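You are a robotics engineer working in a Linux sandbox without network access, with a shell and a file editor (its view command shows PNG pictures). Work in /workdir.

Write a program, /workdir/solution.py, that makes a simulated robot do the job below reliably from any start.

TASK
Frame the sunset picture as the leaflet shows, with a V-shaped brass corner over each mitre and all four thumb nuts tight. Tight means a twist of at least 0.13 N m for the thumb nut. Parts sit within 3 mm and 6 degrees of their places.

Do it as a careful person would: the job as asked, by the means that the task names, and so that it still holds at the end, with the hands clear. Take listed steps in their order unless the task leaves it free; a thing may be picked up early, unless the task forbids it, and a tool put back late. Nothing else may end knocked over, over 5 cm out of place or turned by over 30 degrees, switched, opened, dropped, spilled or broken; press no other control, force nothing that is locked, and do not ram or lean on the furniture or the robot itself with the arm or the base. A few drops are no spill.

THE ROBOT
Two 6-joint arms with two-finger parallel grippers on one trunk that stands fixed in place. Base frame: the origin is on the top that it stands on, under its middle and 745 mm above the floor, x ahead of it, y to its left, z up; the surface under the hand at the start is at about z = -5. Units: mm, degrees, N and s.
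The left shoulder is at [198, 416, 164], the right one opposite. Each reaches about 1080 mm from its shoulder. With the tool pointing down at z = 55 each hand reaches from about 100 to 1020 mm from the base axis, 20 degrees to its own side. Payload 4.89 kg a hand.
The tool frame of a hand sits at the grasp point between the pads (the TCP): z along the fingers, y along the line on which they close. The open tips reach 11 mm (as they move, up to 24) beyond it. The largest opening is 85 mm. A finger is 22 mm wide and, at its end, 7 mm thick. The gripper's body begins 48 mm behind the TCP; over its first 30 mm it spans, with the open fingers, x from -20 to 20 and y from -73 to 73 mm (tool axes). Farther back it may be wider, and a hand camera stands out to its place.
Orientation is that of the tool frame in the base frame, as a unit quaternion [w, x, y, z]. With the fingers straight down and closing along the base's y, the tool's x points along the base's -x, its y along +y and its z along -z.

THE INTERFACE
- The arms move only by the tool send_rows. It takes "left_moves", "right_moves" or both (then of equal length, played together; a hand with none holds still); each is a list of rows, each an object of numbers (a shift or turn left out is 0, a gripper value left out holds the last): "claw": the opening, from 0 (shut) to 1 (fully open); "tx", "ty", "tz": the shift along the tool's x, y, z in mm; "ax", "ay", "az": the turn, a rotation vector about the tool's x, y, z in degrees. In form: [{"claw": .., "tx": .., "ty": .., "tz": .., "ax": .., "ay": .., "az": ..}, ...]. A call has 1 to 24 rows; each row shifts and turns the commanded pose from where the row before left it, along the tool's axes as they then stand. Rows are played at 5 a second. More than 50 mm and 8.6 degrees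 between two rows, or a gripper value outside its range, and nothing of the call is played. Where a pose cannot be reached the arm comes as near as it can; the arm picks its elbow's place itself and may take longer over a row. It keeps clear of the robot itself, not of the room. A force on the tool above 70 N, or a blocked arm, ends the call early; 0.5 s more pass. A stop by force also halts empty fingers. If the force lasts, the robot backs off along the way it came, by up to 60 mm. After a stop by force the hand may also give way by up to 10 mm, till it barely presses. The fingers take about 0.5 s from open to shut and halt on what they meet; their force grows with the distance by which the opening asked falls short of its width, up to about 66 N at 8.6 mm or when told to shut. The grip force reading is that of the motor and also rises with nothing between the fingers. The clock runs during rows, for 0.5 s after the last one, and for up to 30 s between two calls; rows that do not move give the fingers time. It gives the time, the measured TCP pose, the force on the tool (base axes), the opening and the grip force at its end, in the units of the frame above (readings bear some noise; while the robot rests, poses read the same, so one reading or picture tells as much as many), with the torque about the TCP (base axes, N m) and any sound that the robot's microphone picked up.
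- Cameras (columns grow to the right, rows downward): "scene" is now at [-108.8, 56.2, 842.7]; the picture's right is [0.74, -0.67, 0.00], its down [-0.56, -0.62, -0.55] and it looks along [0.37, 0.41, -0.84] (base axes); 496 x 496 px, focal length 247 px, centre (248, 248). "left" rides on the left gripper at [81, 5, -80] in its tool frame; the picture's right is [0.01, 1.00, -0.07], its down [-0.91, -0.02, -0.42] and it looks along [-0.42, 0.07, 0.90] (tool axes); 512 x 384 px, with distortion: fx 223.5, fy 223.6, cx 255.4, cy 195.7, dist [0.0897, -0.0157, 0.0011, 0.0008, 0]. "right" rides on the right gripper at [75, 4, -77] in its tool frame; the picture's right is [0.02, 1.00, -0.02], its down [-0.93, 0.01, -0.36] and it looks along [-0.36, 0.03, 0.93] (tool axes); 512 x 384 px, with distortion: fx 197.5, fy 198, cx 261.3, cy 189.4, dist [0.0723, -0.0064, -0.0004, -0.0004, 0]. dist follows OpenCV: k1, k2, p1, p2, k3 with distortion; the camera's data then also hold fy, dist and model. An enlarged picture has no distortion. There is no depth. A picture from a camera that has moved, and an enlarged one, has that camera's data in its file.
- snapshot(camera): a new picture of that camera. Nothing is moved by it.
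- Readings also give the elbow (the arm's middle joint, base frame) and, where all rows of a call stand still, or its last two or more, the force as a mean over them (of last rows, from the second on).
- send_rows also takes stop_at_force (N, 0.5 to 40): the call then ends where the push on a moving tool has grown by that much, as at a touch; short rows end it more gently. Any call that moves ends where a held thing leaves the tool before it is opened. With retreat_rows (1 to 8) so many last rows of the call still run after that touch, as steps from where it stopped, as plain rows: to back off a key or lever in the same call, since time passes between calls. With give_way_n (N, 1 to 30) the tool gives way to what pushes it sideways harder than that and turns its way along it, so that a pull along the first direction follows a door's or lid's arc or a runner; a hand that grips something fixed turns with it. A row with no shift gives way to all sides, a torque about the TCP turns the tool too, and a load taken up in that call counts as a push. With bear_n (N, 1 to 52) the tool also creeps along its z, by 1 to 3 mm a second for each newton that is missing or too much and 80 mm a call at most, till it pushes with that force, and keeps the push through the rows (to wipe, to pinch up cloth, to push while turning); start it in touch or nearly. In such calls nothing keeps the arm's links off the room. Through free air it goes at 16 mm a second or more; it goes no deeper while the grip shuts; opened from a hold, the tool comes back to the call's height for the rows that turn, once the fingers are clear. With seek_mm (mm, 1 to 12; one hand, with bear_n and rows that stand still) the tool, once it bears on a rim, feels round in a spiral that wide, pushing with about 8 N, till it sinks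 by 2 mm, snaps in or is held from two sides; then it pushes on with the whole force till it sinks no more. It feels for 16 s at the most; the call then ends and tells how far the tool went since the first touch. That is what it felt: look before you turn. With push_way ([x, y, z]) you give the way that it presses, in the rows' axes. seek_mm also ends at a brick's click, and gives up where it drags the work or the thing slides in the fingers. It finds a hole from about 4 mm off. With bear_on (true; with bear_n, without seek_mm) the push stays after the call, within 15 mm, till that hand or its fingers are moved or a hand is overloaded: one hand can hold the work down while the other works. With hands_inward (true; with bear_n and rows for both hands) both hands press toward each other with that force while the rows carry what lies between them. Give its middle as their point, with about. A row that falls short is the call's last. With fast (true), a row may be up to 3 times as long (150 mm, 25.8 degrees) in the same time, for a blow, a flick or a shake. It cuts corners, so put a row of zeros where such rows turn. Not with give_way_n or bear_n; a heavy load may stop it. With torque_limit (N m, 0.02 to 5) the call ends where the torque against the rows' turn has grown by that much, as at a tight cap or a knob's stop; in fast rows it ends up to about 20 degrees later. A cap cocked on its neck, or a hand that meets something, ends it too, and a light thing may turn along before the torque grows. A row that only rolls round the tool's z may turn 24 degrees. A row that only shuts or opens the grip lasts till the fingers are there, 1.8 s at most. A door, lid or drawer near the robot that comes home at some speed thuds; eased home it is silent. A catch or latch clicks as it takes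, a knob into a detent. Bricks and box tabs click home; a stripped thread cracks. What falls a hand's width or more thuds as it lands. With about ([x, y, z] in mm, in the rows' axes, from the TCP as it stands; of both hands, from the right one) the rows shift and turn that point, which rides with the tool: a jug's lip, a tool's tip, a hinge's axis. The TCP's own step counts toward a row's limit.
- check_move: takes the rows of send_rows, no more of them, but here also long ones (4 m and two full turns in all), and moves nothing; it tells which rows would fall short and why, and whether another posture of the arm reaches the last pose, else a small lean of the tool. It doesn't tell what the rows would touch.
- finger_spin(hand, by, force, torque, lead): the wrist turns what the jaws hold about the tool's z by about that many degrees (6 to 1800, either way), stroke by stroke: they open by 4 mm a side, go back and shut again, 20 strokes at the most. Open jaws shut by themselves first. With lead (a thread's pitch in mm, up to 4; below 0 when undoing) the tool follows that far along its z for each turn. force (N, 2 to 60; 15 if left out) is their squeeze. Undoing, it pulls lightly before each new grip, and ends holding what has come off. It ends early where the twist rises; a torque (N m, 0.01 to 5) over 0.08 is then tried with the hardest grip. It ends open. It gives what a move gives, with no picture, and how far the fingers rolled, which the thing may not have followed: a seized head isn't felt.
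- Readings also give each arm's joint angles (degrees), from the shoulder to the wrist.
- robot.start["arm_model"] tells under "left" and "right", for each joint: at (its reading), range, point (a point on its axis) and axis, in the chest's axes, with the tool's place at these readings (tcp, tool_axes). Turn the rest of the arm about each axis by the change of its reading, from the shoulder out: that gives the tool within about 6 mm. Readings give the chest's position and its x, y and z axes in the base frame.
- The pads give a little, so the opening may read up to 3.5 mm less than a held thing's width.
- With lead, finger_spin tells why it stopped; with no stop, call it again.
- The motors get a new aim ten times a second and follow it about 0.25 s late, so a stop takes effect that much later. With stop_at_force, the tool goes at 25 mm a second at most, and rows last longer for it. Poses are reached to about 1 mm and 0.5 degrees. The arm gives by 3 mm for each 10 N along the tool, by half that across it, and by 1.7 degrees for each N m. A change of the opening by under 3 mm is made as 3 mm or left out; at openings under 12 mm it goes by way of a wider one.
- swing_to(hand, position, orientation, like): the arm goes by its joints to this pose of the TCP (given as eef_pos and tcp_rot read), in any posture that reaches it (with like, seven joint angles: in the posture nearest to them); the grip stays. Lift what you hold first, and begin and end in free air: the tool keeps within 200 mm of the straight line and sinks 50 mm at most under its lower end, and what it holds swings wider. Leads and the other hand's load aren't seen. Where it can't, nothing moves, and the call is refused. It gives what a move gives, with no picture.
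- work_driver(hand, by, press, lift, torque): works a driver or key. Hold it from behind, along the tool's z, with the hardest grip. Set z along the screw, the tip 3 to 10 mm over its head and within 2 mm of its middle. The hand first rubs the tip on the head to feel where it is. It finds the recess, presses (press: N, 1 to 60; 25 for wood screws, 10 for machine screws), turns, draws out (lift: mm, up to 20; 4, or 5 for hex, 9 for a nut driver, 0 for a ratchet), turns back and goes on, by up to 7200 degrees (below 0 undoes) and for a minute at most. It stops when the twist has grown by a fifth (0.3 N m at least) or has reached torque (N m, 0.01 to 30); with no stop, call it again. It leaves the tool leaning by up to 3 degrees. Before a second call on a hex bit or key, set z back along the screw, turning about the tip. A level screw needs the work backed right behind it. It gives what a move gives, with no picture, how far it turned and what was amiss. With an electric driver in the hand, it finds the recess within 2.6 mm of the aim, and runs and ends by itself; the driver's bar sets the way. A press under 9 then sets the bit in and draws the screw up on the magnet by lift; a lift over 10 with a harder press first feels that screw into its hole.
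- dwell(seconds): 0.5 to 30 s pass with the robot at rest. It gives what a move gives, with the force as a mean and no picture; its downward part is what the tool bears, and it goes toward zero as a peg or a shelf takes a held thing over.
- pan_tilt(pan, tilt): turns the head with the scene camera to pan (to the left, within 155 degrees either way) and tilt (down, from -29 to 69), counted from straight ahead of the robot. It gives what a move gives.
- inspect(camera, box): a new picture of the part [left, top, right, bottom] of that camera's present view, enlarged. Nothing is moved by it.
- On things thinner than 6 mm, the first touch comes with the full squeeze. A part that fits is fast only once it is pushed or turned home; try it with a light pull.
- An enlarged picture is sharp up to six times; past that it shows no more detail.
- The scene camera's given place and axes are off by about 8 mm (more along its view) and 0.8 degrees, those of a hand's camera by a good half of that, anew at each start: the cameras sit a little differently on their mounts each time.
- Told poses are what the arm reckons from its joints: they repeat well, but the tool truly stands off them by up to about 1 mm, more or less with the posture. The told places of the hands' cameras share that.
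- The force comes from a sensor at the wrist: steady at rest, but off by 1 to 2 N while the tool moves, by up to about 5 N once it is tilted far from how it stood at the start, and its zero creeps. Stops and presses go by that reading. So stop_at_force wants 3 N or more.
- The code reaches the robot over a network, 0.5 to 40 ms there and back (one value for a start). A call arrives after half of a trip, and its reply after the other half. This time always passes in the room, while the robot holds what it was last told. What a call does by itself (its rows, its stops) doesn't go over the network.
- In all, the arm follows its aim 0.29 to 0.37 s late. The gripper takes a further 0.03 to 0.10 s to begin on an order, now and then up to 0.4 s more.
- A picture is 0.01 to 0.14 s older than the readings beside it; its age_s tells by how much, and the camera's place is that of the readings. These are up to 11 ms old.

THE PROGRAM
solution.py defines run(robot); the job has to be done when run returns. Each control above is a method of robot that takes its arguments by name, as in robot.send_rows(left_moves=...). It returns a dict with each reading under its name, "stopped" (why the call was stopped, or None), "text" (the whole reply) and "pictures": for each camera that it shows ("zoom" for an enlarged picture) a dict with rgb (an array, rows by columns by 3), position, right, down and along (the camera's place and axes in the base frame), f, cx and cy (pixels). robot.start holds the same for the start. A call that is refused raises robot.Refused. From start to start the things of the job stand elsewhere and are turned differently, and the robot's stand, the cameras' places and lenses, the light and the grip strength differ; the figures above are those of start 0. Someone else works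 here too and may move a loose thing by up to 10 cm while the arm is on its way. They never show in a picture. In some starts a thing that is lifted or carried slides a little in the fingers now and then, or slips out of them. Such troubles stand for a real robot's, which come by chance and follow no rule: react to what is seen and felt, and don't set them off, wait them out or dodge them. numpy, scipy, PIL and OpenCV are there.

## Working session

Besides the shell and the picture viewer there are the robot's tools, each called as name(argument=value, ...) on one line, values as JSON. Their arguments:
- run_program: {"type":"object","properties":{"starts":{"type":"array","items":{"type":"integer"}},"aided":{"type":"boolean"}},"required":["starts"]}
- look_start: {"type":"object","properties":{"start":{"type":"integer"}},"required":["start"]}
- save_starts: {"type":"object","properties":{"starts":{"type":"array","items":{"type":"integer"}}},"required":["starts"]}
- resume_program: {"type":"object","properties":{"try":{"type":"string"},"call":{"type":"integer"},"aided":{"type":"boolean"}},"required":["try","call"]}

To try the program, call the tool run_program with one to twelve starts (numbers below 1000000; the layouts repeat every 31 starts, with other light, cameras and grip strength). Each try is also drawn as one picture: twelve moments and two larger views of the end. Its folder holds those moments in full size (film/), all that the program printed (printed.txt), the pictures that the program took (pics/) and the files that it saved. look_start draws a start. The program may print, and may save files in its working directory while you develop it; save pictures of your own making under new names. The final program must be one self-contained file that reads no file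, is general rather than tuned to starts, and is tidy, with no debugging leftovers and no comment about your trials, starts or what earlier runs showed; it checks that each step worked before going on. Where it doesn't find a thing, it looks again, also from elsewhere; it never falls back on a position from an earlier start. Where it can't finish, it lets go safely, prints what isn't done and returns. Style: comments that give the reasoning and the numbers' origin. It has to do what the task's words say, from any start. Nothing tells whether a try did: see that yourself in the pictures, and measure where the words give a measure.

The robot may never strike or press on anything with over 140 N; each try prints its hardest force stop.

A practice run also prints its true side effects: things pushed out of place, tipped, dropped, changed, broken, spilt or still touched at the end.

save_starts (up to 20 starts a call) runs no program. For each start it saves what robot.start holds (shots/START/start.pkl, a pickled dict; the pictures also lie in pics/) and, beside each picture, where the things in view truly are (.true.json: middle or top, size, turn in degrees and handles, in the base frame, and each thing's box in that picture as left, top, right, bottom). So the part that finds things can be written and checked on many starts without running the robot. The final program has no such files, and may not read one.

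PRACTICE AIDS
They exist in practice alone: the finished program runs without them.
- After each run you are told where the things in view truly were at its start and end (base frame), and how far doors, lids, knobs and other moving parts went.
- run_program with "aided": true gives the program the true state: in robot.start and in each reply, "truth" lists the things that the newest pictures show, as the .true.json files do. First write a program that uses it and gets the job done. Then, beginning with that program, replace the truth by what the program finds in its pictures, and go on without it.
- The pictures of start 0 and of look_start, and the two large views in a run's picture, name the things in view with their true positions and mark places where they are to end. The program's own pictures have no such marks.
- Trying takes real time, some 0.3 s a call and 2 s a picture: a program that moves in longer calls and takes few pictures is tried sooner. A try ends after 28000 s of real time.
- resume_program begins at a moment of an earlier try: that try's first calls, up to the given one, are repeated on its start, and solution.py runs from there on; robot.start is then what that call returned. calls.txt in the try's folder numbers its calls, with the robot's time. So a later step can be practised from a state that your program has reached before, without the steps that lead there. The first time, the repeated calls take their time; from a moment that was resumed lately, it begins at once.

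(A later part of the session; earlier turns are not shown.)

run_program(starts=[420,425,426,427,428,429,430,431,432,433], aided=true)

```text
start 420: the program ran to its end; ended at 4 s after 3 calls; force stops 0; side effects: none; picture: runs/053_start420/film.png
truly, at the start (base frame, mm): frame back panel middle [313.0, 172.0, 16.0], turned 177.0 degrees; sunset picture middle [291.0, 562.0, 70.0], turned -180.0 degrees; black spacer middle [225.0, 409.0, 5.0], turned -82.0 degrees; cream window mount middle [403.0, 405.0, 7.0], turned -88.0 degrees; clear pane middle [291.0, 605.0, 70.0], turned -180.0 degrees; long frame rail middle [237.0, -35.0, 4.0], turned 7.0 degrees; short frame rail middle [174.0, -164.0, 4.0], turned 13.0 degrees; long frame rail middle [310.0, -91.0, 4.0], turned 11.0 degrees; short frame rail middle [289.0, -202.0, 4.0], turned 5.0 degrees; brass corner middle [126.0, -273.0, 7.0], turned -76.0 degrees; brass corner middle [204.0, -270.0, 7.0], turned -90.0 degrees; brass corner middle [286.0, -267.0, 7.0], turned -81.0 degrees; brass corner middle [362.0, -267.0, 7.0], turned -81.0 degrees; thumb nut middle [370.0, -15.0, 0.0], turned 164.0 degrees; thumb nut middle [448.0, 51.0, 0.0], turned 3.0 degrees; thumb nut middle [431.0, 12.0, 0.0], turned 79.0 degrees
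truly, at the end (base frame, mm): frame back panel middle [313.0, 172.0, 16.0], turned 177.0 degrees; sunset picture middle [291.0, 562.0, 70.0], turned -180.0 degrees; black spacer middle [225.0, 409.0, 5.0], turned -82.0 degrees; cream window mount middle [403.0, 405.0, 7.0], turned -88.0 degrees; clear pane middle [291.0, 605.0, 70.0], turned -180.0 degrees; long frame rail middle [237.0, -35.0, 4.0], turned 7.0 degrees; short frame rail middle [174.0, -164.0, 4.0], turned 13.0 degrees; long frame rail middle [310.0, -91.0, 4.0], turned 11.0 degrees; short frame rail middle [289.0, -202.0, 4.0], turned 5.0 degrees; brass corner middle [126.0, -273.0, 7.0], turned -76.0 degrees; brass corner middle [204.0, -270.0, 7.0], turned -90.0 degrees; brass corner middle [286.0, -267.0, 7.0], turned -81.0 degrees; brass corner middle [362.0, -267.0, 7.0], turned -81.0 degrees; thumb nut middle [370.0, -15.0, 0.0], turned 164.0 degrees; thumb nut middle [448.0, 51.0, 0.0], turned 3.0 degrees; thumb nut middle [431.0, 12.0, 0.0], turned 79.0 degrees
n travel
    wanted, ways = np.min([(20, 35), gaps(arm.joints) - 2, gaps(last) - 2], axis=0), []
                                     ~~~~^^^^^^^^^^^^
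  File "solution.py", line 897, in gaps
    to_leaflet = min(np.min(self.leaflet_distance(arm.chain.spheres(joints)) - arm.chain.radii),
                            ~~~~~~~~~~~~~~~~~~~~~^^^^^^^^^^^^^^^^^^^^^^^^^^^
  File "solution.py", line 796, in leaflet_distance
    x, y, z = np.moveaxis(apply(inverse(self.leaflet), points), -1, 0)
                                ~~~~~~~^^^^^^^^^^^^^^
  File "solution.py", line 67, in inverse
    back[:3, :3] = pose[:3, :3].T
                   ~~~~^^^^^^^^
TypeError: 'NoneType' object is not subscriptable

end step 0 sim 4 real 4 cpu 0

start 425: the program ran to its end; ended at 5 s after 3 calls; force stops 0; side effects: none; picture: runs/053_start425/film.png
truly, at the start (base frame, mm): frame back panel middle [280.0, 15.0, 16.0], turned -179.0 degrees; sunset picture middle [257.0, 512.0, 75.0], turned 6.0 degrees; black spacer middle [422.0, 334.0, 0.0], turned -89.0 degrees; cream window mount middle [222.0, 320.0, 5.0], turned -86.0 degrees; long frame rail middle [327.0, -125.0, 2.0], turned 4.0 degrees; short frame rail middle [46.0, -231.0, 2.0], turned 112.0 degrees; long frame rail middle [350.0, -180.0, 2.0], turned -1.0 degrees; short frame rail middle [338.0, -293.0, 2.0], turned 3.0 degrees; brass corner middle [370.0, -393.0, 5.0], turned 106.0 degrees; brass corner middle [451.0, -370.0, 5.0], turned 110.0 degrees; brass corner middle [531.0, -339.0, 5.0], turned 95.0 degrees; brass corner middle [606.0, -320.0, 5.0], turned -70.0 degrees; thumb nut middle [431.0, -55.0, -2.0], turned 30.0 degrees; thumb nut middle [480.0, -136.0, -2.0], turned -96.0 degrees; thumb nut middle [468.0, -306.0, -2.0], turned 7.0 degrees; framing leaflet middle [630.0, -57.0, 122.0], turned -87.0 degrees
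truly, at the end (base frame, mm): frame back panel middle [280.0, 15.0, 16.0], turned -179.0 degrees; sunset picture middle [257.0, 512.0, 75.0], turned 6.0 degrees; black spacer middle [422.0, 334.0, 0.0], turned -89.0 degrees; cream window mount middle [222.0, 320.0, 5.0], turned -86.0 degrees; clear pane middle [262.0, 465.0, 75.0], turned 6.0 degrees; long frame rail middle [327.0, -125.0, 2.0], turned 4.0 degrees; short frame rail middle [46.0, -231.0, 2.0], turned 112.0 degrees; long frame rail middle [350.0, -180.0, 2.0], turned -1.0 degrees; short frame rail middle [338.0, -293.0, 2.0], turned 3.0 degrees; brass corner middle [370.0, -393.0, 5.0], turned 106.0 degrees; brass corner middle [451.0, -370.0, 5.0], turned 110.0 degrees; brass corner middle [531.0, -339.0, 5.0], turned 95.0 degrees; brass corner middle [606.0, -320.0, 5.0], turned -70.0 degrees; thumb nut middle [387.0, 199.0, -2.0], turned -132.0 degrees; thumb nut middle [431.0, -55.0, -2.0], turned 30.0 degrees; thumb nut middle [480.0, -136.0, -2.0], turned -96.0 degrees
truly, parts that move: light switch rocker turns from -7 (shut) to 7 (open) degrees: 7 at the start, 7 to 7 on the way, 7 at the end
n travel
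    wanted, ways = np.min([(20, 35), gaps(arm.joints) - 2, gaps(last) - 2], axis=0), []
                                     ~~~~^^^^^^^^^^^^
  File "solution.py", line 897, in gaps
    to_leaflet = min(np.min(self.leaflet_distance(arm.chain.spheres(joints)) - arm.chain.radii),
                            ~~~~~~~~~~~~~~~~~~~~~^^^^^^^^^^^^^^^^^^^^^^^^^^^
  File "solution.py", line 796, in leaflet_distance
    x, y, z = np.moveaxis(apply(inverse(self.leaflet), points), -1, 0)
                                ~~~~~~~^^^^^^^^^^^^^^
  File "solution.py", line 67, in inverse
    back[:3, :3] = pose[:3, :3].T
                   ~~~~^^^^^^^^
TypeError: 'NoneType' object is not subscriptable

end step 0 sim 5 real 5 cpu 0

start 426: the program ran to its end; ended at 4 s after 3 calls; force stops 0; side effects: none; picture: runs/053_start426/film.png
truly, at the start (base frame, mm): frame back panel middle [330.0, 78.0, 23.0], turned -85.0 degrees; black spacer middle [266.0, 336.0, 8.0], turned -88.0 degrees; cream window mount middle [462.0, 354.0, 12.0], turned -87.0 degrees; long frame rail middle [350.0, -81.0, 10.0], turned 8.0 degrees; short frame rail middle [279.0, -200.0, 10.0], turned -7.0 degrees; long frame rail middle [11.0, -214.0, 10.0], turned 53.0 degrees; short frame rail middle [280.0, -248.0, 10.0], turned -5.0 degrees; brass corner middle [267.0, -353.0, 13.0], turned -87.0 degrees; brass corner middle [351.0, -352.0, 13.0], turned -93.0 degrees; brass corner middle [426.0, -349.0, 13.0], turned 71.0 degrees; thumb nut middle [486.0, 34.0, 6.0], turned -98.0 degrees; thumb nut middle [478.0, 155.0, 6.0], turned 127.0 degrees; thumb nut middle [401.0, -176.0, 6.0], turned -168.0 degrees; framing leaflet middle [615.0, -36.0, 135.0], turned -94.0 degrees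; corner rest middle [307.0, -352.0, 5.0], turned -89.0 degrees
truly, at the end (base frame, mm): frame back panel middle [330.0, 78.0, 23.0], turned -85.0 degrees; sunset picture middle [337.0, 497.0, 78.0], turned -4.0 degrees; black spacer middle [266.0, 336.0, 8.0], turned -88.0 degrees; cream window mount middle [462.0, 354.0, 12.0], turned -87.0 degrees; clear pane middle [340.0, 540.0, 78.0], turned -4.0 degrees; long frame rail middle [350.0, -81.0, 10.0], turned 8.0 degrees; short frame rail middle [279.0, -200.0, 10.0], turned -7.0 degrees; long frame rail middle [11.0, -214.0, 10.0], turned 53.0 degrees; short frame rail middle [280.0, -248.0, 10.0], turned -5.0 degrees; brass corner middle [178.0, -352.0, 13.0], turned -95.0 degrees; brass corner middle [267.0, -353.0, 13.0], turned -87.0 degrees; brass corner middle [351.0, -352.0, 13.0], turned -93.0 degrees; brass corner middle [426.0, -349.0, 13.0], turned 71.0 degrees; thumb nut middle [486.0, 34.0, 6.0], turned -98.0 degrees; thumb nut middle [478.0, 155.0, 6.0], turned 127.0 degrees; thumb nut middle [160.0, -122.0, 6.0], turned 21.0 degrees
n travel
    wanted, ways = np.min([(20, 35), gaps(arm.joints) - 2, gaps(last) - 2], axis=0), []
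                                     ~~~~^^^^^^^^^^^^
  File "solution.py", line 897, in gaps
    to_leaflet = min(np.min(self.leaflet_distance(arm.chain.spheres(joints)) - arm.chain.radii),
                            ~~~~~~~~~~~~~~~~~~~~~^^^^^^^^^^^^^^^^^^^^^^^^^^^
  File "solution.py", line 796, in leaflet_distance
    x, y, z = np.moveaxis(apply(inverse(self.leaflet), points), -1, 0)
                                ~~~~~~~^^^^^^^^^^^^^^
  File "solution.py", line 67, in inverse
    back[:3, :3] = pose[:3, :3].T
                   ~~~~^^^^^^^^
TypeError: 'NoneType' object is not subscriptable

end step 0 sim 4 real 3 cpu 0

start 427: the program ran to its end; ended at 4 s after 3 calls; force stops 0; side effects: none; picture: runs/053_start427/film.png
truly, at the start (base frame, mm): frame back panel middle [304.0, 164.0, 26.0], turned -85.0 degrees; sunset picture middle [285.0, 586.0, 87.0], turned 4.0 degrees; black spacer middle [234.0, 440.0, 9.0], turned -89.0 degrees; cream window mount middle [422.0, 441.0, 13.0], turned -88.0 degrees; long frame rail middle [337.0, 1.0, 12.0], turned 2.0 degrees; short frame rail middle [290.0, -116.0, 12.0], turned -3.0 degrees; long frame rail middle [352.0, -43.0, 12.0], turned 3.0 degrees; short frame rail middle [511.0, -136.0, 12.0], turned -180.0 degrees; brass corner middle [387.0, -226.0, 15.0], turned -106.0 degrees; brass corner middle [464.0, -226.0, 15.0], turned 73.0 degrees; brass corner middle [543.0, -237.0, 15.0], turned -89.0 degrees; brass corner middle [612.0, -240.0, 15.0], turned 57.0 degrees; thumb nut middle [447.0, 290.0, 7.0], turned -67.0 degrees; thumb nut middle [479.0, 89.0, 7.0], turned -120.0 degrees; thumb nut middle [503.0, 34.0, 7.0], turned 71.0 degrees; corner rest middle [505.0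, -236.0, 6.0], turned -94.0 degrees
truly, at the end (base frame, mm): frame back panel middle [304.0, 164.0, 26.0], turned -85.0 degrees; sunset picture middle [285.0, 586.0, 87.0], turned 4.0 degrees; black spacer middle [234.0, 440.0, 9.0], turned -89.0 degrees; cream window mount middle [422.0, 441.0, 13.0], turned -88.0 degrees; clear pane middle [288.0, 635.0, 87.0], turned 4.0 degrees; long frame rail middle [337.0, 1.0, 12.0], turned 2.0 degrees; short frame rail middle [290.0, -116.0, 12.0], turned -3.0 degrees; long frame rail middle [352.0, -43.0, 12.0], turned 3.0 degrees; short frame rail middle [511.0, -136.0, 12.0], turned -180.0 degrees; brass corner middle [387.0, -226.0, 15.0], turned -106.0 degrees; brass corner middle [464.0, -226.0, 15.0], turned 73.0 degrees; brass corner middle [543.0, -237.0, 15.0], turned -89.0 degrees; brass corner middle [612.0, -240.0, 15.0], turned 57.0 degrees; thumb nut middle [447.0, 290.0, 7.0], turned -67.0 degrees; thumb nut middle [479.0, 89.0, 7.0], turned -120.0 degrees; thumb nut middle [503.0, 34.0, 7.0], turned 71.0 degrees
n travel
    wanted, ways = np.min([(20, 35), gaps(arm.joints) - 2, gaps(last) - 2], axis=0), []
                                     ~~~~^^^^^^^^^^^^
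  File "solution.py", line 897, in gaps
    to_leaflet = min(np.min(self.leaflet_distance(arm.chain.spheres(joints)) - arm.chain.radii),
                            ~~~~~~~~~~~~~~~~~~~~~^^^^^^^^^^^^^^^^^^^^^^^^^^^
  File "solution.py", line 796, in leaflet_distance
    x, y, z = np.moveaxis(apply(inverse(self.leaflet), points), -1, 0)
                                ~~~~~~~^^^^^^^^^^^^^^
  File "solution.py", line 67, in inverse
    back[:3, :3] = pose[:3, :3].T
                   ~~~~^^^^^^^^
TypeError: 'NoneType' object is not subscriptable

end step 0 sim 4 real 3 cpu 0

start 428: the program ran to its end; ended at 4 s after 3 calls; force stops 0; side effects: none; picture: runs/053_start428/film.png
truly, at the start (base frame, mm): frame back panel middle [232.0, -16.0, 24.0], turned -93.0 degrees; sunset picture middle [303.0, 415.0, 81.0], turned 180.0 degrees; black spacer middle [241.0, 271.0, 13.0], turned -87.0 degrees; cream window mount middle [421.0, 260.0, 12.0], turned -98.0 degrees; clear pane middle [304.0, 460.0, 81.0], turned 180.0 degrees; long frame rail middle [313.0, -176.0, 10.0], turned 6.0 degrees; short frame rail middle [405.0, -310.0, 10.0], turned 15.0 degrees; long frame rail middle [371.0, -223.0, 10.0], turned 3.0 degrees; short frame rail middle [6.0, -170.0, 10.0], turned -93.0 degrees; brass corner middle [339.0, -396.0, 13.0], turned 71.0 degrees; brass corner middle [416.0, -406.0, 13.0], turned 68.0 degrees; thumb nut middle [457.0, 76.0, 6.0], turned 15.0 degrees; thumb nut middle [394.0, 120.0, 6.0], turned 53.0 degrees; thumb nut middle [450.0, -117.0, 6.0], turned -2.0 degrees; thumb nut middle [517.0, 214.0, 6.0], turned 78.0 degrees; framing leaflet middle [616.0, -75.0, 129.0], turned -92.0 degrees
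truly, at the end (base frame, mm): frame back panel middle [232.0, -16.0, 24.0], turned -93.0 degrees; sunset picture middle [303.0, 415.0, 81.0], turned 180.0 degrees; black spacer middle [241.0, 271.0, 13.0], turned -87.0 degrees; cream window mount middle [421.0, 260.0, 12.0], turned -98.0 degrees; clear pane middle [304.0, 460.0, 81.0], turned 180.0 degrees; long frame rail middle [313.0, -176.0, 10.0], turned 6.0 degrees; short frame rail middle [405.0, -310.0, 10.0], turned 15.0 degrees; long frame rail middle [371.0, -223.0, 10.0], turned 3.0 degrees; short frame rail middle [6.0, -170.0, 10.0], turned -93.0 degrees; brass corner middle [188.0, -393.0, 13.0], turned -98.0 degrees; brass corner middle [263.0, -400.0, 13.0], turned 76.0 degrees; brass corner middle [339.0, -396.0, 13.0], turned 71.0 degrees; brass corner middle [416.0, -406.0, 13.0], turned 68.0 degrees; thumb nut middle [457.0, 76.0, 6.0], turned 15.0 degrees; thumb nut middle [394.0, 120.0, 6.0], turned 53.0 degrees; thumb nut middle [450.0, -117.0, 6.0], turned -2.0 degrees
n travel
    wanted, ways = np.min([(20, 35), gaps(arm.joints) - 2, gaps(last) - 2], axis=0), []
                                     ~~~~^^^^^^^^^^^^
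  File "solution.py", line 897, in gaps
    to_leaflet = min(np.min(self.leaflet_distance(arm.chain.spheres(joints)) - arm.chain.radii),
                            ~~~~~~~~~~~~~~~~~~~~~^^^^^^^^^^^^^^^^^^^^^^^^^^^
  File "solution.py", line 796, in leaflet_distance
    x, y, z = np.moveaxis(apply(inverse(self.leaflet), points), -1, 0)
                                ~~~~~~~^^^^^^^^^^^^^^
  File "solution.py", line 67, in inverse
    back[:3, :3] = pose[:3, :3].T
                   ~~~~^^^^^^^^
TypeError: 'NoneType' object is not subscriptable

end step 0 sim 4 real 4 cpu 0

start 429: the program ran to its end; ended at 4 s after 3 calls; force stops 0; side effects: none; picture: runs/053_start429/film.png
truly, at the start (base frame, mm): frame back panel middle [221.0, 141.0, 19.0], turned 178.0 degrees; sunset picture middle [385.0, 528.0, 74.0], turned -5.0 degrees; black spacer middle [297.0, 370.0, 11.0], turned -93.0 degrees; cream window mount middle [480.0, 345.0, 8.0], turned -100.0 degrees; long frame rail middle [292.0, -255.0, 6.0], turned -12.0 degrees; short frame rail middle [339.0, -146.0, 6.0], turned -6.0 degrees; long frame rail middle [267.0, -84.0, 6.0], turned -10.0 degrees; short frame rail middle [255.0, -22.0, 6.0], turned 5.0 degrees; brass corner middle [179.0, -346.0, 9.0], turned -105.0 degrees; brass corner middle [267.0, -347.0, 9.0], turned -105.0 degrees; brass corner middle [345.0, -349.0, 9.0], turned 107.0 degrees; brass corner middle [427.0, -342.0, 9.0], turned -64.0 degrees; thumb nut middle [384.0, 175.0, 2.0], turned 18.0 degrees; thumb nut middle [463.0, -20.0, 2.0], turned 177.0 degrees; thumb nut middle [512.0, 100.0, 2.0], turned 119.0 degrees; thumb nut middle [445.0, -260.0, 2.0], turned -12.0 degrees
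truly, at the end (base frame, mm): frame back panel middle [221.0, 141.0, 19.0], turned 178.0 degrees; sunset picture middle [385.0, 528.0, 74.0], turned -5.0 degrees; black spacer middle [297.0, 370.0, 11.0], turned -93.0 degrees; cream window mount middle [480.0, 345.0, 8.0], turned -100.0 degrees; clear pane middle [385.0, 572.0, 74.0], turned -6.0 degrees; long frame rail middle [292.0, -255.0, 6.0], turned -12.0 degrees; short frame rail middle [339.0, -146.0, 6.0], turned -6.0 degrees; long frame rail middle [267.0, -84.0, 6.0], turned -10.0 degrees; short frame rail middle [255.0, -22.0, 6.0], turned 5.0 degrees; brass corner middle [179.0, -346.0, 9.0], turned -105.0 degrees; brass corner middle [267.0, -347.0, 9.0], turned -105.0 degrees; brass corner middle [345.0, -349.0, 9.0], turned 107.0 degrees; brass corner middle [427.0, -342.0, 9.0], turned -64.0 degrees; thumb nut middle [384.0, 175.0, 2.0], turned 18.0 degrees; thumb nut middle [463.0, -20.0, 2.0], turned 177.0 degrees; thumb nut middle [512.0, 100.0, 2.0], turned 119.0 degrees
n travel
    wanted, ways = np.min([(20, 35), gaps(arm.joints) - 2, gaps(last) - 2], axis=0), []
                                     ~~~~^^^^^^^^^^^^
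  File "solution.py", line 897, in gaps
    to_leaflet = min(np.min(self.leaflet_distance(arm.chain.spheres(joints)) - arm.chain.radii),
                            ~~~~~~~~~~~~~~~~~~~~~^^^^^^^^^^^^^^^^^^^^^^^^^^^
  File "solution.py", line 796, in leaflet_distance
    x, y, z = np.moveaxis(apply(inverse(self.leaflet), points), -1, 0)
                                ~~~~~~~^^^^^^^^^^^^^^
  File "solution.py", line 67, in inverse
    back[:3, :3] = pose[:3, :3].T
                   ~~~~^^^^^^^^
TypeError: 'NoneType' object is not subscriptable

end step 0 sim 4 real 3 cpu 0

start 430: the program ran to its end; ended at 5 s after 3 calls; force stops 0; side effects: none; picture: runs/053_start430/film.png
truly, at the start (base frame, mm): frame back panel middle [340.0, 141.0, 24.0], turned -92.0 degrees; sunset picture middle [375.0, 596.0, 86.0], turned -5.0 degrees; black spacer middle [305.0, 403.0, 13.0], turned -93.0 degrees; cream window mount middle [495.0, 402.0, 12.0], turned -90.0 degrees; long frame rail middle [339.0, -29.0, 10.0], turned -6.0 degrees; short frame rail middle [307.0, -150.0, 10.0], turned -10.0 degrees; long frame rail middle [329.0, -95.0, 10.0], turned -7.0 degrees; short frame rail middle [47.0, -178.0, 10.0], turned 61.0 degrees; brass corner middle [198.0, -243.0, 12.0], turned 79.0 degrees; brass corner middle [275.0, -250.0, 12.0], turned 96.0 degrees; brass corner middle [357.0, -249.0, 12.0], turned 92.0 degrees; brass corner middle [439.0, -255.0, 12.0], turned -83.0 degrees; thumb nut middle [509.0, -19.0, 5.0], turned -178.0 degrees; thumb nut middle [493.0, -53.0, 5.0], turned 61.0 degrees; thumb nut middle [487.0, -109.0, 5.0], turned -21.0 degrees; framing leaflet middle [641.0, 42.0, 133.0], turned -95.0 degrees
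truly, at the end (base frame, mm): frame back panel middle [340.0, 141.0, 24.0], turned -92.0 degrees; sunset picture middle [375.0, 596.0, 86.0], turned -5.0 degrees; black spacer middle [305.0, 403.0, 13.0], turned -93.0 degrees; cream window mount middle [495.0, 402.0, 12.0], turned -90.0 degrees; clear pane middle [371.0, 548.0, 86.0], turned -5.0 degrees; long frame rail middle [339.0, -29.0, 10.0], turned -6.0 degrees; short frame rail middle [307.0, -150.0, 10.0], turned -10.0 degrees; long frame rail middle [329.0, -95.0, 10.0], turned -7.0 degrees; short frame rail middle [47.0, -178.0, 10.0], turned 61.0 degrees; brass corner middle [198.0, -243.0, 12.0], turned 79.0 degrees; brass corner middle [275.0, -250.0, 12.0], turned 96.0 degrees; brass corner middle [357.0, -249.0, 12.0], turned 92.0 degrees; brass corner middle [439.0, -255.0, 12.0], turned -83.0 degrees; thumb nut middle [165.0, -2.0, 5.0], turned 77.0 degrees; thumb nut middle [509.0, -19.0, 5.0], turned -178.0 degrees; thumb nut middle [493.0, -53.0, 5.0], turned 61.0 degrees
n travel
    wanted, ways = np.min([(20, 35), gaps(arm.joints) - 2, gaps(last) - 2], axis=0), []
                                     ~~~~^^^^^^^^^^^^
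  File "solution.py", line 897, in gaps
    to_leaflet = min(np.min(self.leaflet_distance(arm.chain.spheres(joints)) - arm.chain.radii),
                            ~~~~~~~~~~~~~~~~~~~~~^^^^^^^^^^^^^^^^^^^^^^^^^^^
  File "solution.py", line 796, in leaflet_distance
    x, y, z = np.moveaxis(apply(inverse(self.leaflet), points), -1, 0)
                                ~~~~~~~^^^^^^^^^^^^^^
  File "solution.py", line 67, in inverse
    back[:3, :3] = pose[:3, :3].T
                   ~~~~^^^^^^^^
TypeError: 'NoneType' object is not subscriptable

end step 0 sim 4 real 4 cpu 0

start 431: the program ran to its end; ended at 4 s after 3 calls; force stops 0; side effects: none; picture: runs/053_start431/film.png
truly, at the start (base frame, mm): frame back panel middle [272.0, 236.0, 20.0], turned -11.0 degrees; sunset picture middle [382.0, 646.0, 75.0], turned -6.0 degrees; black spacer middle [344.0, 482.0, 11.0], turned -98.0 degrees; cream window mount middle [531.0, 514.0, 10.0], turned -96.0 degrees; clear pane middle [386.0, 690.0, 75.0], turned -6.0 degrees; long frame rail middle [349.0, -42.0, 7.0], turned -5.0 degrees; short frame rail middle [300.0, 87.0, 7.0], turned -13.0 degrees; long frame rail middle [352.0, 11.0, 7.0], turned -2.0 degrees; short frame rail middle [246.0, -115.0, 7.0], turned -6.0 degrees; brass corner middle [115.0, -226.0, 10.0], turned 106.0 degrees; brass corner middle [191.0, -215.0, 10.0], turned -98.0 degrees; brass corner middle [274.0, -198.0, 10.0], turned 95.0 degrees; brass corner middle [357.0, -181.0, 10.0], turned 93.0 degrees; thumb nut middle [377.0, 362.0, 3.0], turned 133.0 degrees; thumb nut middle [492.0, -23.0, 3.0], turned 60.0 degrees; thumb nut middle [438.0, 184.0, 3.0], turned -124.0 degrees
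truly, at the end (base frame, mm): frame back panel middle [272.0, 236.0, 20.0], turned -11.0 degrees; sunset picture middle [382.0, 646.0, 75.0], turned -6.0 degrees; black spacer middle [344.0, 482.0, 11.0], turned -98.0 degrees; cream window mount middle [531.0, 514.0, 10.0], turned -96.0 degrees; clear pane middle [386.0, 690.0, 75.0], turned -6.0 degrees; long frame rail middle [349.0, -42.0, 7.0], turned -5.0 degrees; short frame rail middle [300.0, 87.0, 7.0], turned -13.0 degrees; long frame rail middle [352.0, 11.0, 7.0], turned -2.0 degrees; short frame rail middle [246.0, -115.0, 7.0], turned -6.0 degrees; brass corner middle [115.0, -226.0, 10.0], turned 106.0 degrees; brass corner middle [191.0, -215.0, 10.0], turned -98.0 degrees; brass corner middle [274.0, -198.0, 10.0], turned 95.0 degrees; brass corner middle [357.0, -181.0, 10.0], turned 93.0 degrees; thumb nut middle [377.0, 362.0, 3.0], turned 133.0 degrees; thumb nut middle [492.0, -23.0, 3.0], turned 60.0 degrees; thumb nut middle [438.0, 184.0, 3.0], turned -124.0 degrees
n travel
    wanted, ways = np.min([(20, 35), gaps(arm.joints) - 2, gaps(last) - 2], axis=0), []
                                     ~~~~^^^^^^^^^^^^
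  File "solution.py", line 897, in gaps
    to_leaflet = min(np.min(self.leaflet_distance(arm.chain.spheres(joints)) - arm.chain.radii),
                            ~~~~~~~~~~~~~~~~~~~~~^^^^^^^^^^^^^^^^^^^^^^^^^^^
  File "solution.py", line 796, in leaflet_distance
    x, y, z = np.moveaxis(apply(inverse(self.leaflet), points), -1, 0)
                                ~~~~~~~^^^^^^^^^^^^^^
  File "solution.py", line 67, in inverse
    back[:3, :3] = pose[:3, :3].T
                   ~~~~^^^^^^^^
TypeError: 'NoneType' object is not subscriptable

end step 0 sim 4 real 4 cpu 0

start 432: the program ran to its end; ended at 4 s after 3 calls; force stops 0; side effects: none; picture: runs/053_start432/film.png
truly, at the start (base frame, mm): frame back panel middle [242.0, 21.0, 21.0], turned 174.0 degrees; sunset picture middle [379.0, 433.0, 77.0], turned 173.0 degrees; black spacer middle [457.0, 275.0, 11.0], turned 80.0 degrees; cream window mount middle [287.0, 273.0, 10.0], turned 94.0 degrees; clear pane middle [384.0, 477.0, 77.0], turned 173.0 degrees; long frame rail middle [462.0, -493.0, 8.0], turned -22.0 degrees; short frame rail middle [334.0, -176.0, 8.0], turned 2.0 degrees; long frame rail middle [315.0, -311.0, 8.0], turned 171.0 degrees; short frame rail middle [311.0, -241.0, 8.0], turned 179.0 degrees; brass corner middle [244.0, -377.0, 10.0], turned -93.0 degrees; brass corner middle [330.0, -388.0, 10.0], turned -95.0 degrees; brass corner middle [403.0, -402.0, 10.0], turned -81.0 degrees; thumb nut middle [436.0, 19.0, 4.0], turned 106.0 degrees; thumb nut middle [482.0, 88.0, 4.0], turned 103.0 degrees; thumb nut middle [423.0, 55.0, 4.0], turned 45.0 degrees; corner rest middle [287.0, -383.0, 3.0], turned -98.0 degrees
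truly, at the end (base frame, mm): frame back panel middle [242.0, 21.0, 21.0], turned 174.0 degrees; sunset picture middle [379.0, 433.0, 77.0], turned 173.0 degrees; black spacer middle [457.0, 275.0, 11.0], turned 80.0 degrees; cream window mount middle [287.0, 273.0, 10.0], turned 94.0 degrees; clear pane middle [384.0, 477.0, 77.0], turned 173.0 degrees; long frame rail middle [462.0, -493.0, 8.0], turned -22.0 degrees; short frame rail middle [334.0, -176.0, 8.0], turned 2.0 degrees; long frame rail middle [315.0, -311.0, 8.0], turned 171.0 degrees; short frame rail middle [311.0, -241.0, 8.0], turned 179.0 degrees; brass corner middle [168.0, -360.0, 10.0], turned 62.0 degrees; brass corner middle [244.0, -377.0, 10.0], turned -93.0 degrees; brass corner middle [330.0, -388.0, 10.0], turned -95.0 degrees; brass corner middle [403.0, -402.0, 10.0], turned -81.0 degrees; thumb nut middle [436.0, 19.0, 4.0], turned 106.0 degrees; thumb nut middle [482.0, 88.0, 4.0], turned 103.0 degrees; thumb nut middle [423.0, 55.0, 4.0], turned 45.0 degrees
n travel
    wanted, ways = np.min([(20, 35), gaps(arm.joints) - 2, gaps(last) - 2], axis=0), []
                                     ~~~~^^^^^^^^^^^^
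  File "solution.py", line 897, in gaps
    to_leaflet = min(np.min(self.leaflet_distance(arm.chain.spheres(joints)) - arm.chain.radii),
                            ~~~~~~~~~~~~~~~~~~~~~^^^^^^^^^^^^^^^^^^^^^^^^^^^
  File "solution.py", line 796, in leaflet_distance
    x, y, z = np.moveaxis(apply(inverse(self.leaflet), points), -1, 0)
                                ~~~~~~~^^^^^^^^^^^^^^
  File "solution.py", line 67, in inverse
    back[:3, :3] = pose[:3, :3].T
                   ~~~~^^^^^^^^
TypeError: 'NoneType' object is not subscriptable

end step 0 sim 4 real 3 cpu 0

start 433: the program ran to its end; ended at 5 s after 3 calls; force stops 0; side effects: none; picture: runs/053_start433/film.png
truly, at the start (base frame, mm): frame back panel middle [328.0, 44.0, 22.0], turned -81.0 degrees; sunset picture middle [277.0, 483.0, 78.0], turned 6.0 degrees; black spacer middle [205.0, 278.0, 13.0], turned -90.0 degrees; cream window mount middle [392.0, 315.0, 12.0], turned -100.0 degrees; long frame rail middle [371.0, -252.0, 9.0], turned 6.0 degrees; short frame rail middle [354.0, -156.0, 9.0], turned 5.0 degrees; long frame rail middle [410.0, -200.0, 9.0], turned 3.0 degrees; short frame rail middle [423.0, -327.0, 9.0], turned 1.0 degrees; brass corner middle [306.0, -396.0, 12.0], turned -79.0 degrees; brass corner middle [395.0, -400.0, 12.0], turned -83.0 degrees; brass corner middle [474.0, -391.0, 12.0], turned -88.0 degrees; thumb nut middle [451.0, 182.0, 5.0], turned 43.0 degrees; thumb nut middle [479.0, -103.0, 5.0], turned -18.0 degrees; framing leaflet middle [644.0, -9.0, 134.0], turned -84.0 degrees; folded orange t-shirt middle [422.0, -659.0, 28.0]; folded orange t-shirt middle [420.0, -650.0, 8.0]
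truly, at the end (base frame, mm): frame back panel middle [328.0, 44.0, 22.0], turned -81.0 degrees; sunset picture middle [277.0, 483.0, 78.0], turned 6.0 degrees; black spacer middle [205.0, 278.0, 13.0], turned -90.0 degrees; cream window mount middle [392.0, 315.0, 12.0], turned -100.0 degrees; clear pane middle [282.0, 438.0, 78.0], turned 6.0 degrees; long frame rail middle [371.0, -252.0, 9.0], turned 6.0 degrees; short frame rail middle [354.0, -156.0, 9.0], turned 5.0 degrees; long frame rail middle [410.0, -200.0, 9.0], turned 3.0 degrees; short frame rail middle [423.0, -327.0, 9.0], turned 1.0 degrees; brass corner middle [226.0, -404.0, 12.0], turned -79.0 degrees; brass corner middle [306.0, -396.0, 12.0], turned -79.0 degrees; brass corner middle [395.0, -400.0, 12.0], turned -83.0 degrees; brass corner middle [474.0, -391.0, 12.0], turned -88.0 degrees; thumb nut middle [201.0, -34.0, 5.0], turned 125.0 degrees; thumb nut middle [451.0, 182.0, 5.0], turned 43.0 degrees; thumb nut middle [159.0, -149.0, 5.0], turned -176.0 degrees
n travel
    wanted, ways = np.min([(20, 35), gaps(arm.joints) - 2, gaps(last) - 2], axis=0), []
                                     ~~~~^^^^^^^^^^^^
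  File "solution.py", line 897, in gaps
    to_leaflet = min(np.min(self.leaflet_distance(arm.chain.spheres(joints)) - arm.chain.radii),
                            ~~~~~~~~~~~~~~~~~~~~~^^^^^^^^^^^^^^^^^^^^^^^^^^^
  File "solution.py", line 796, in leaflet_distance
    x, y, z = np.moveaxis(apply(inverse(self.leaflet), points), -1, 0)
                                ~~~~~~~^^^^^^^^^^^^^^
  File "solution.py", line 67, in inverse
    back[:3, :3] = pose[:3, :3].T
                   ~~~~^^^^^^^^
TypeError: 'NoneType' object is not subscriptable

end step 0 sim 5 real 4 cpu 0
```

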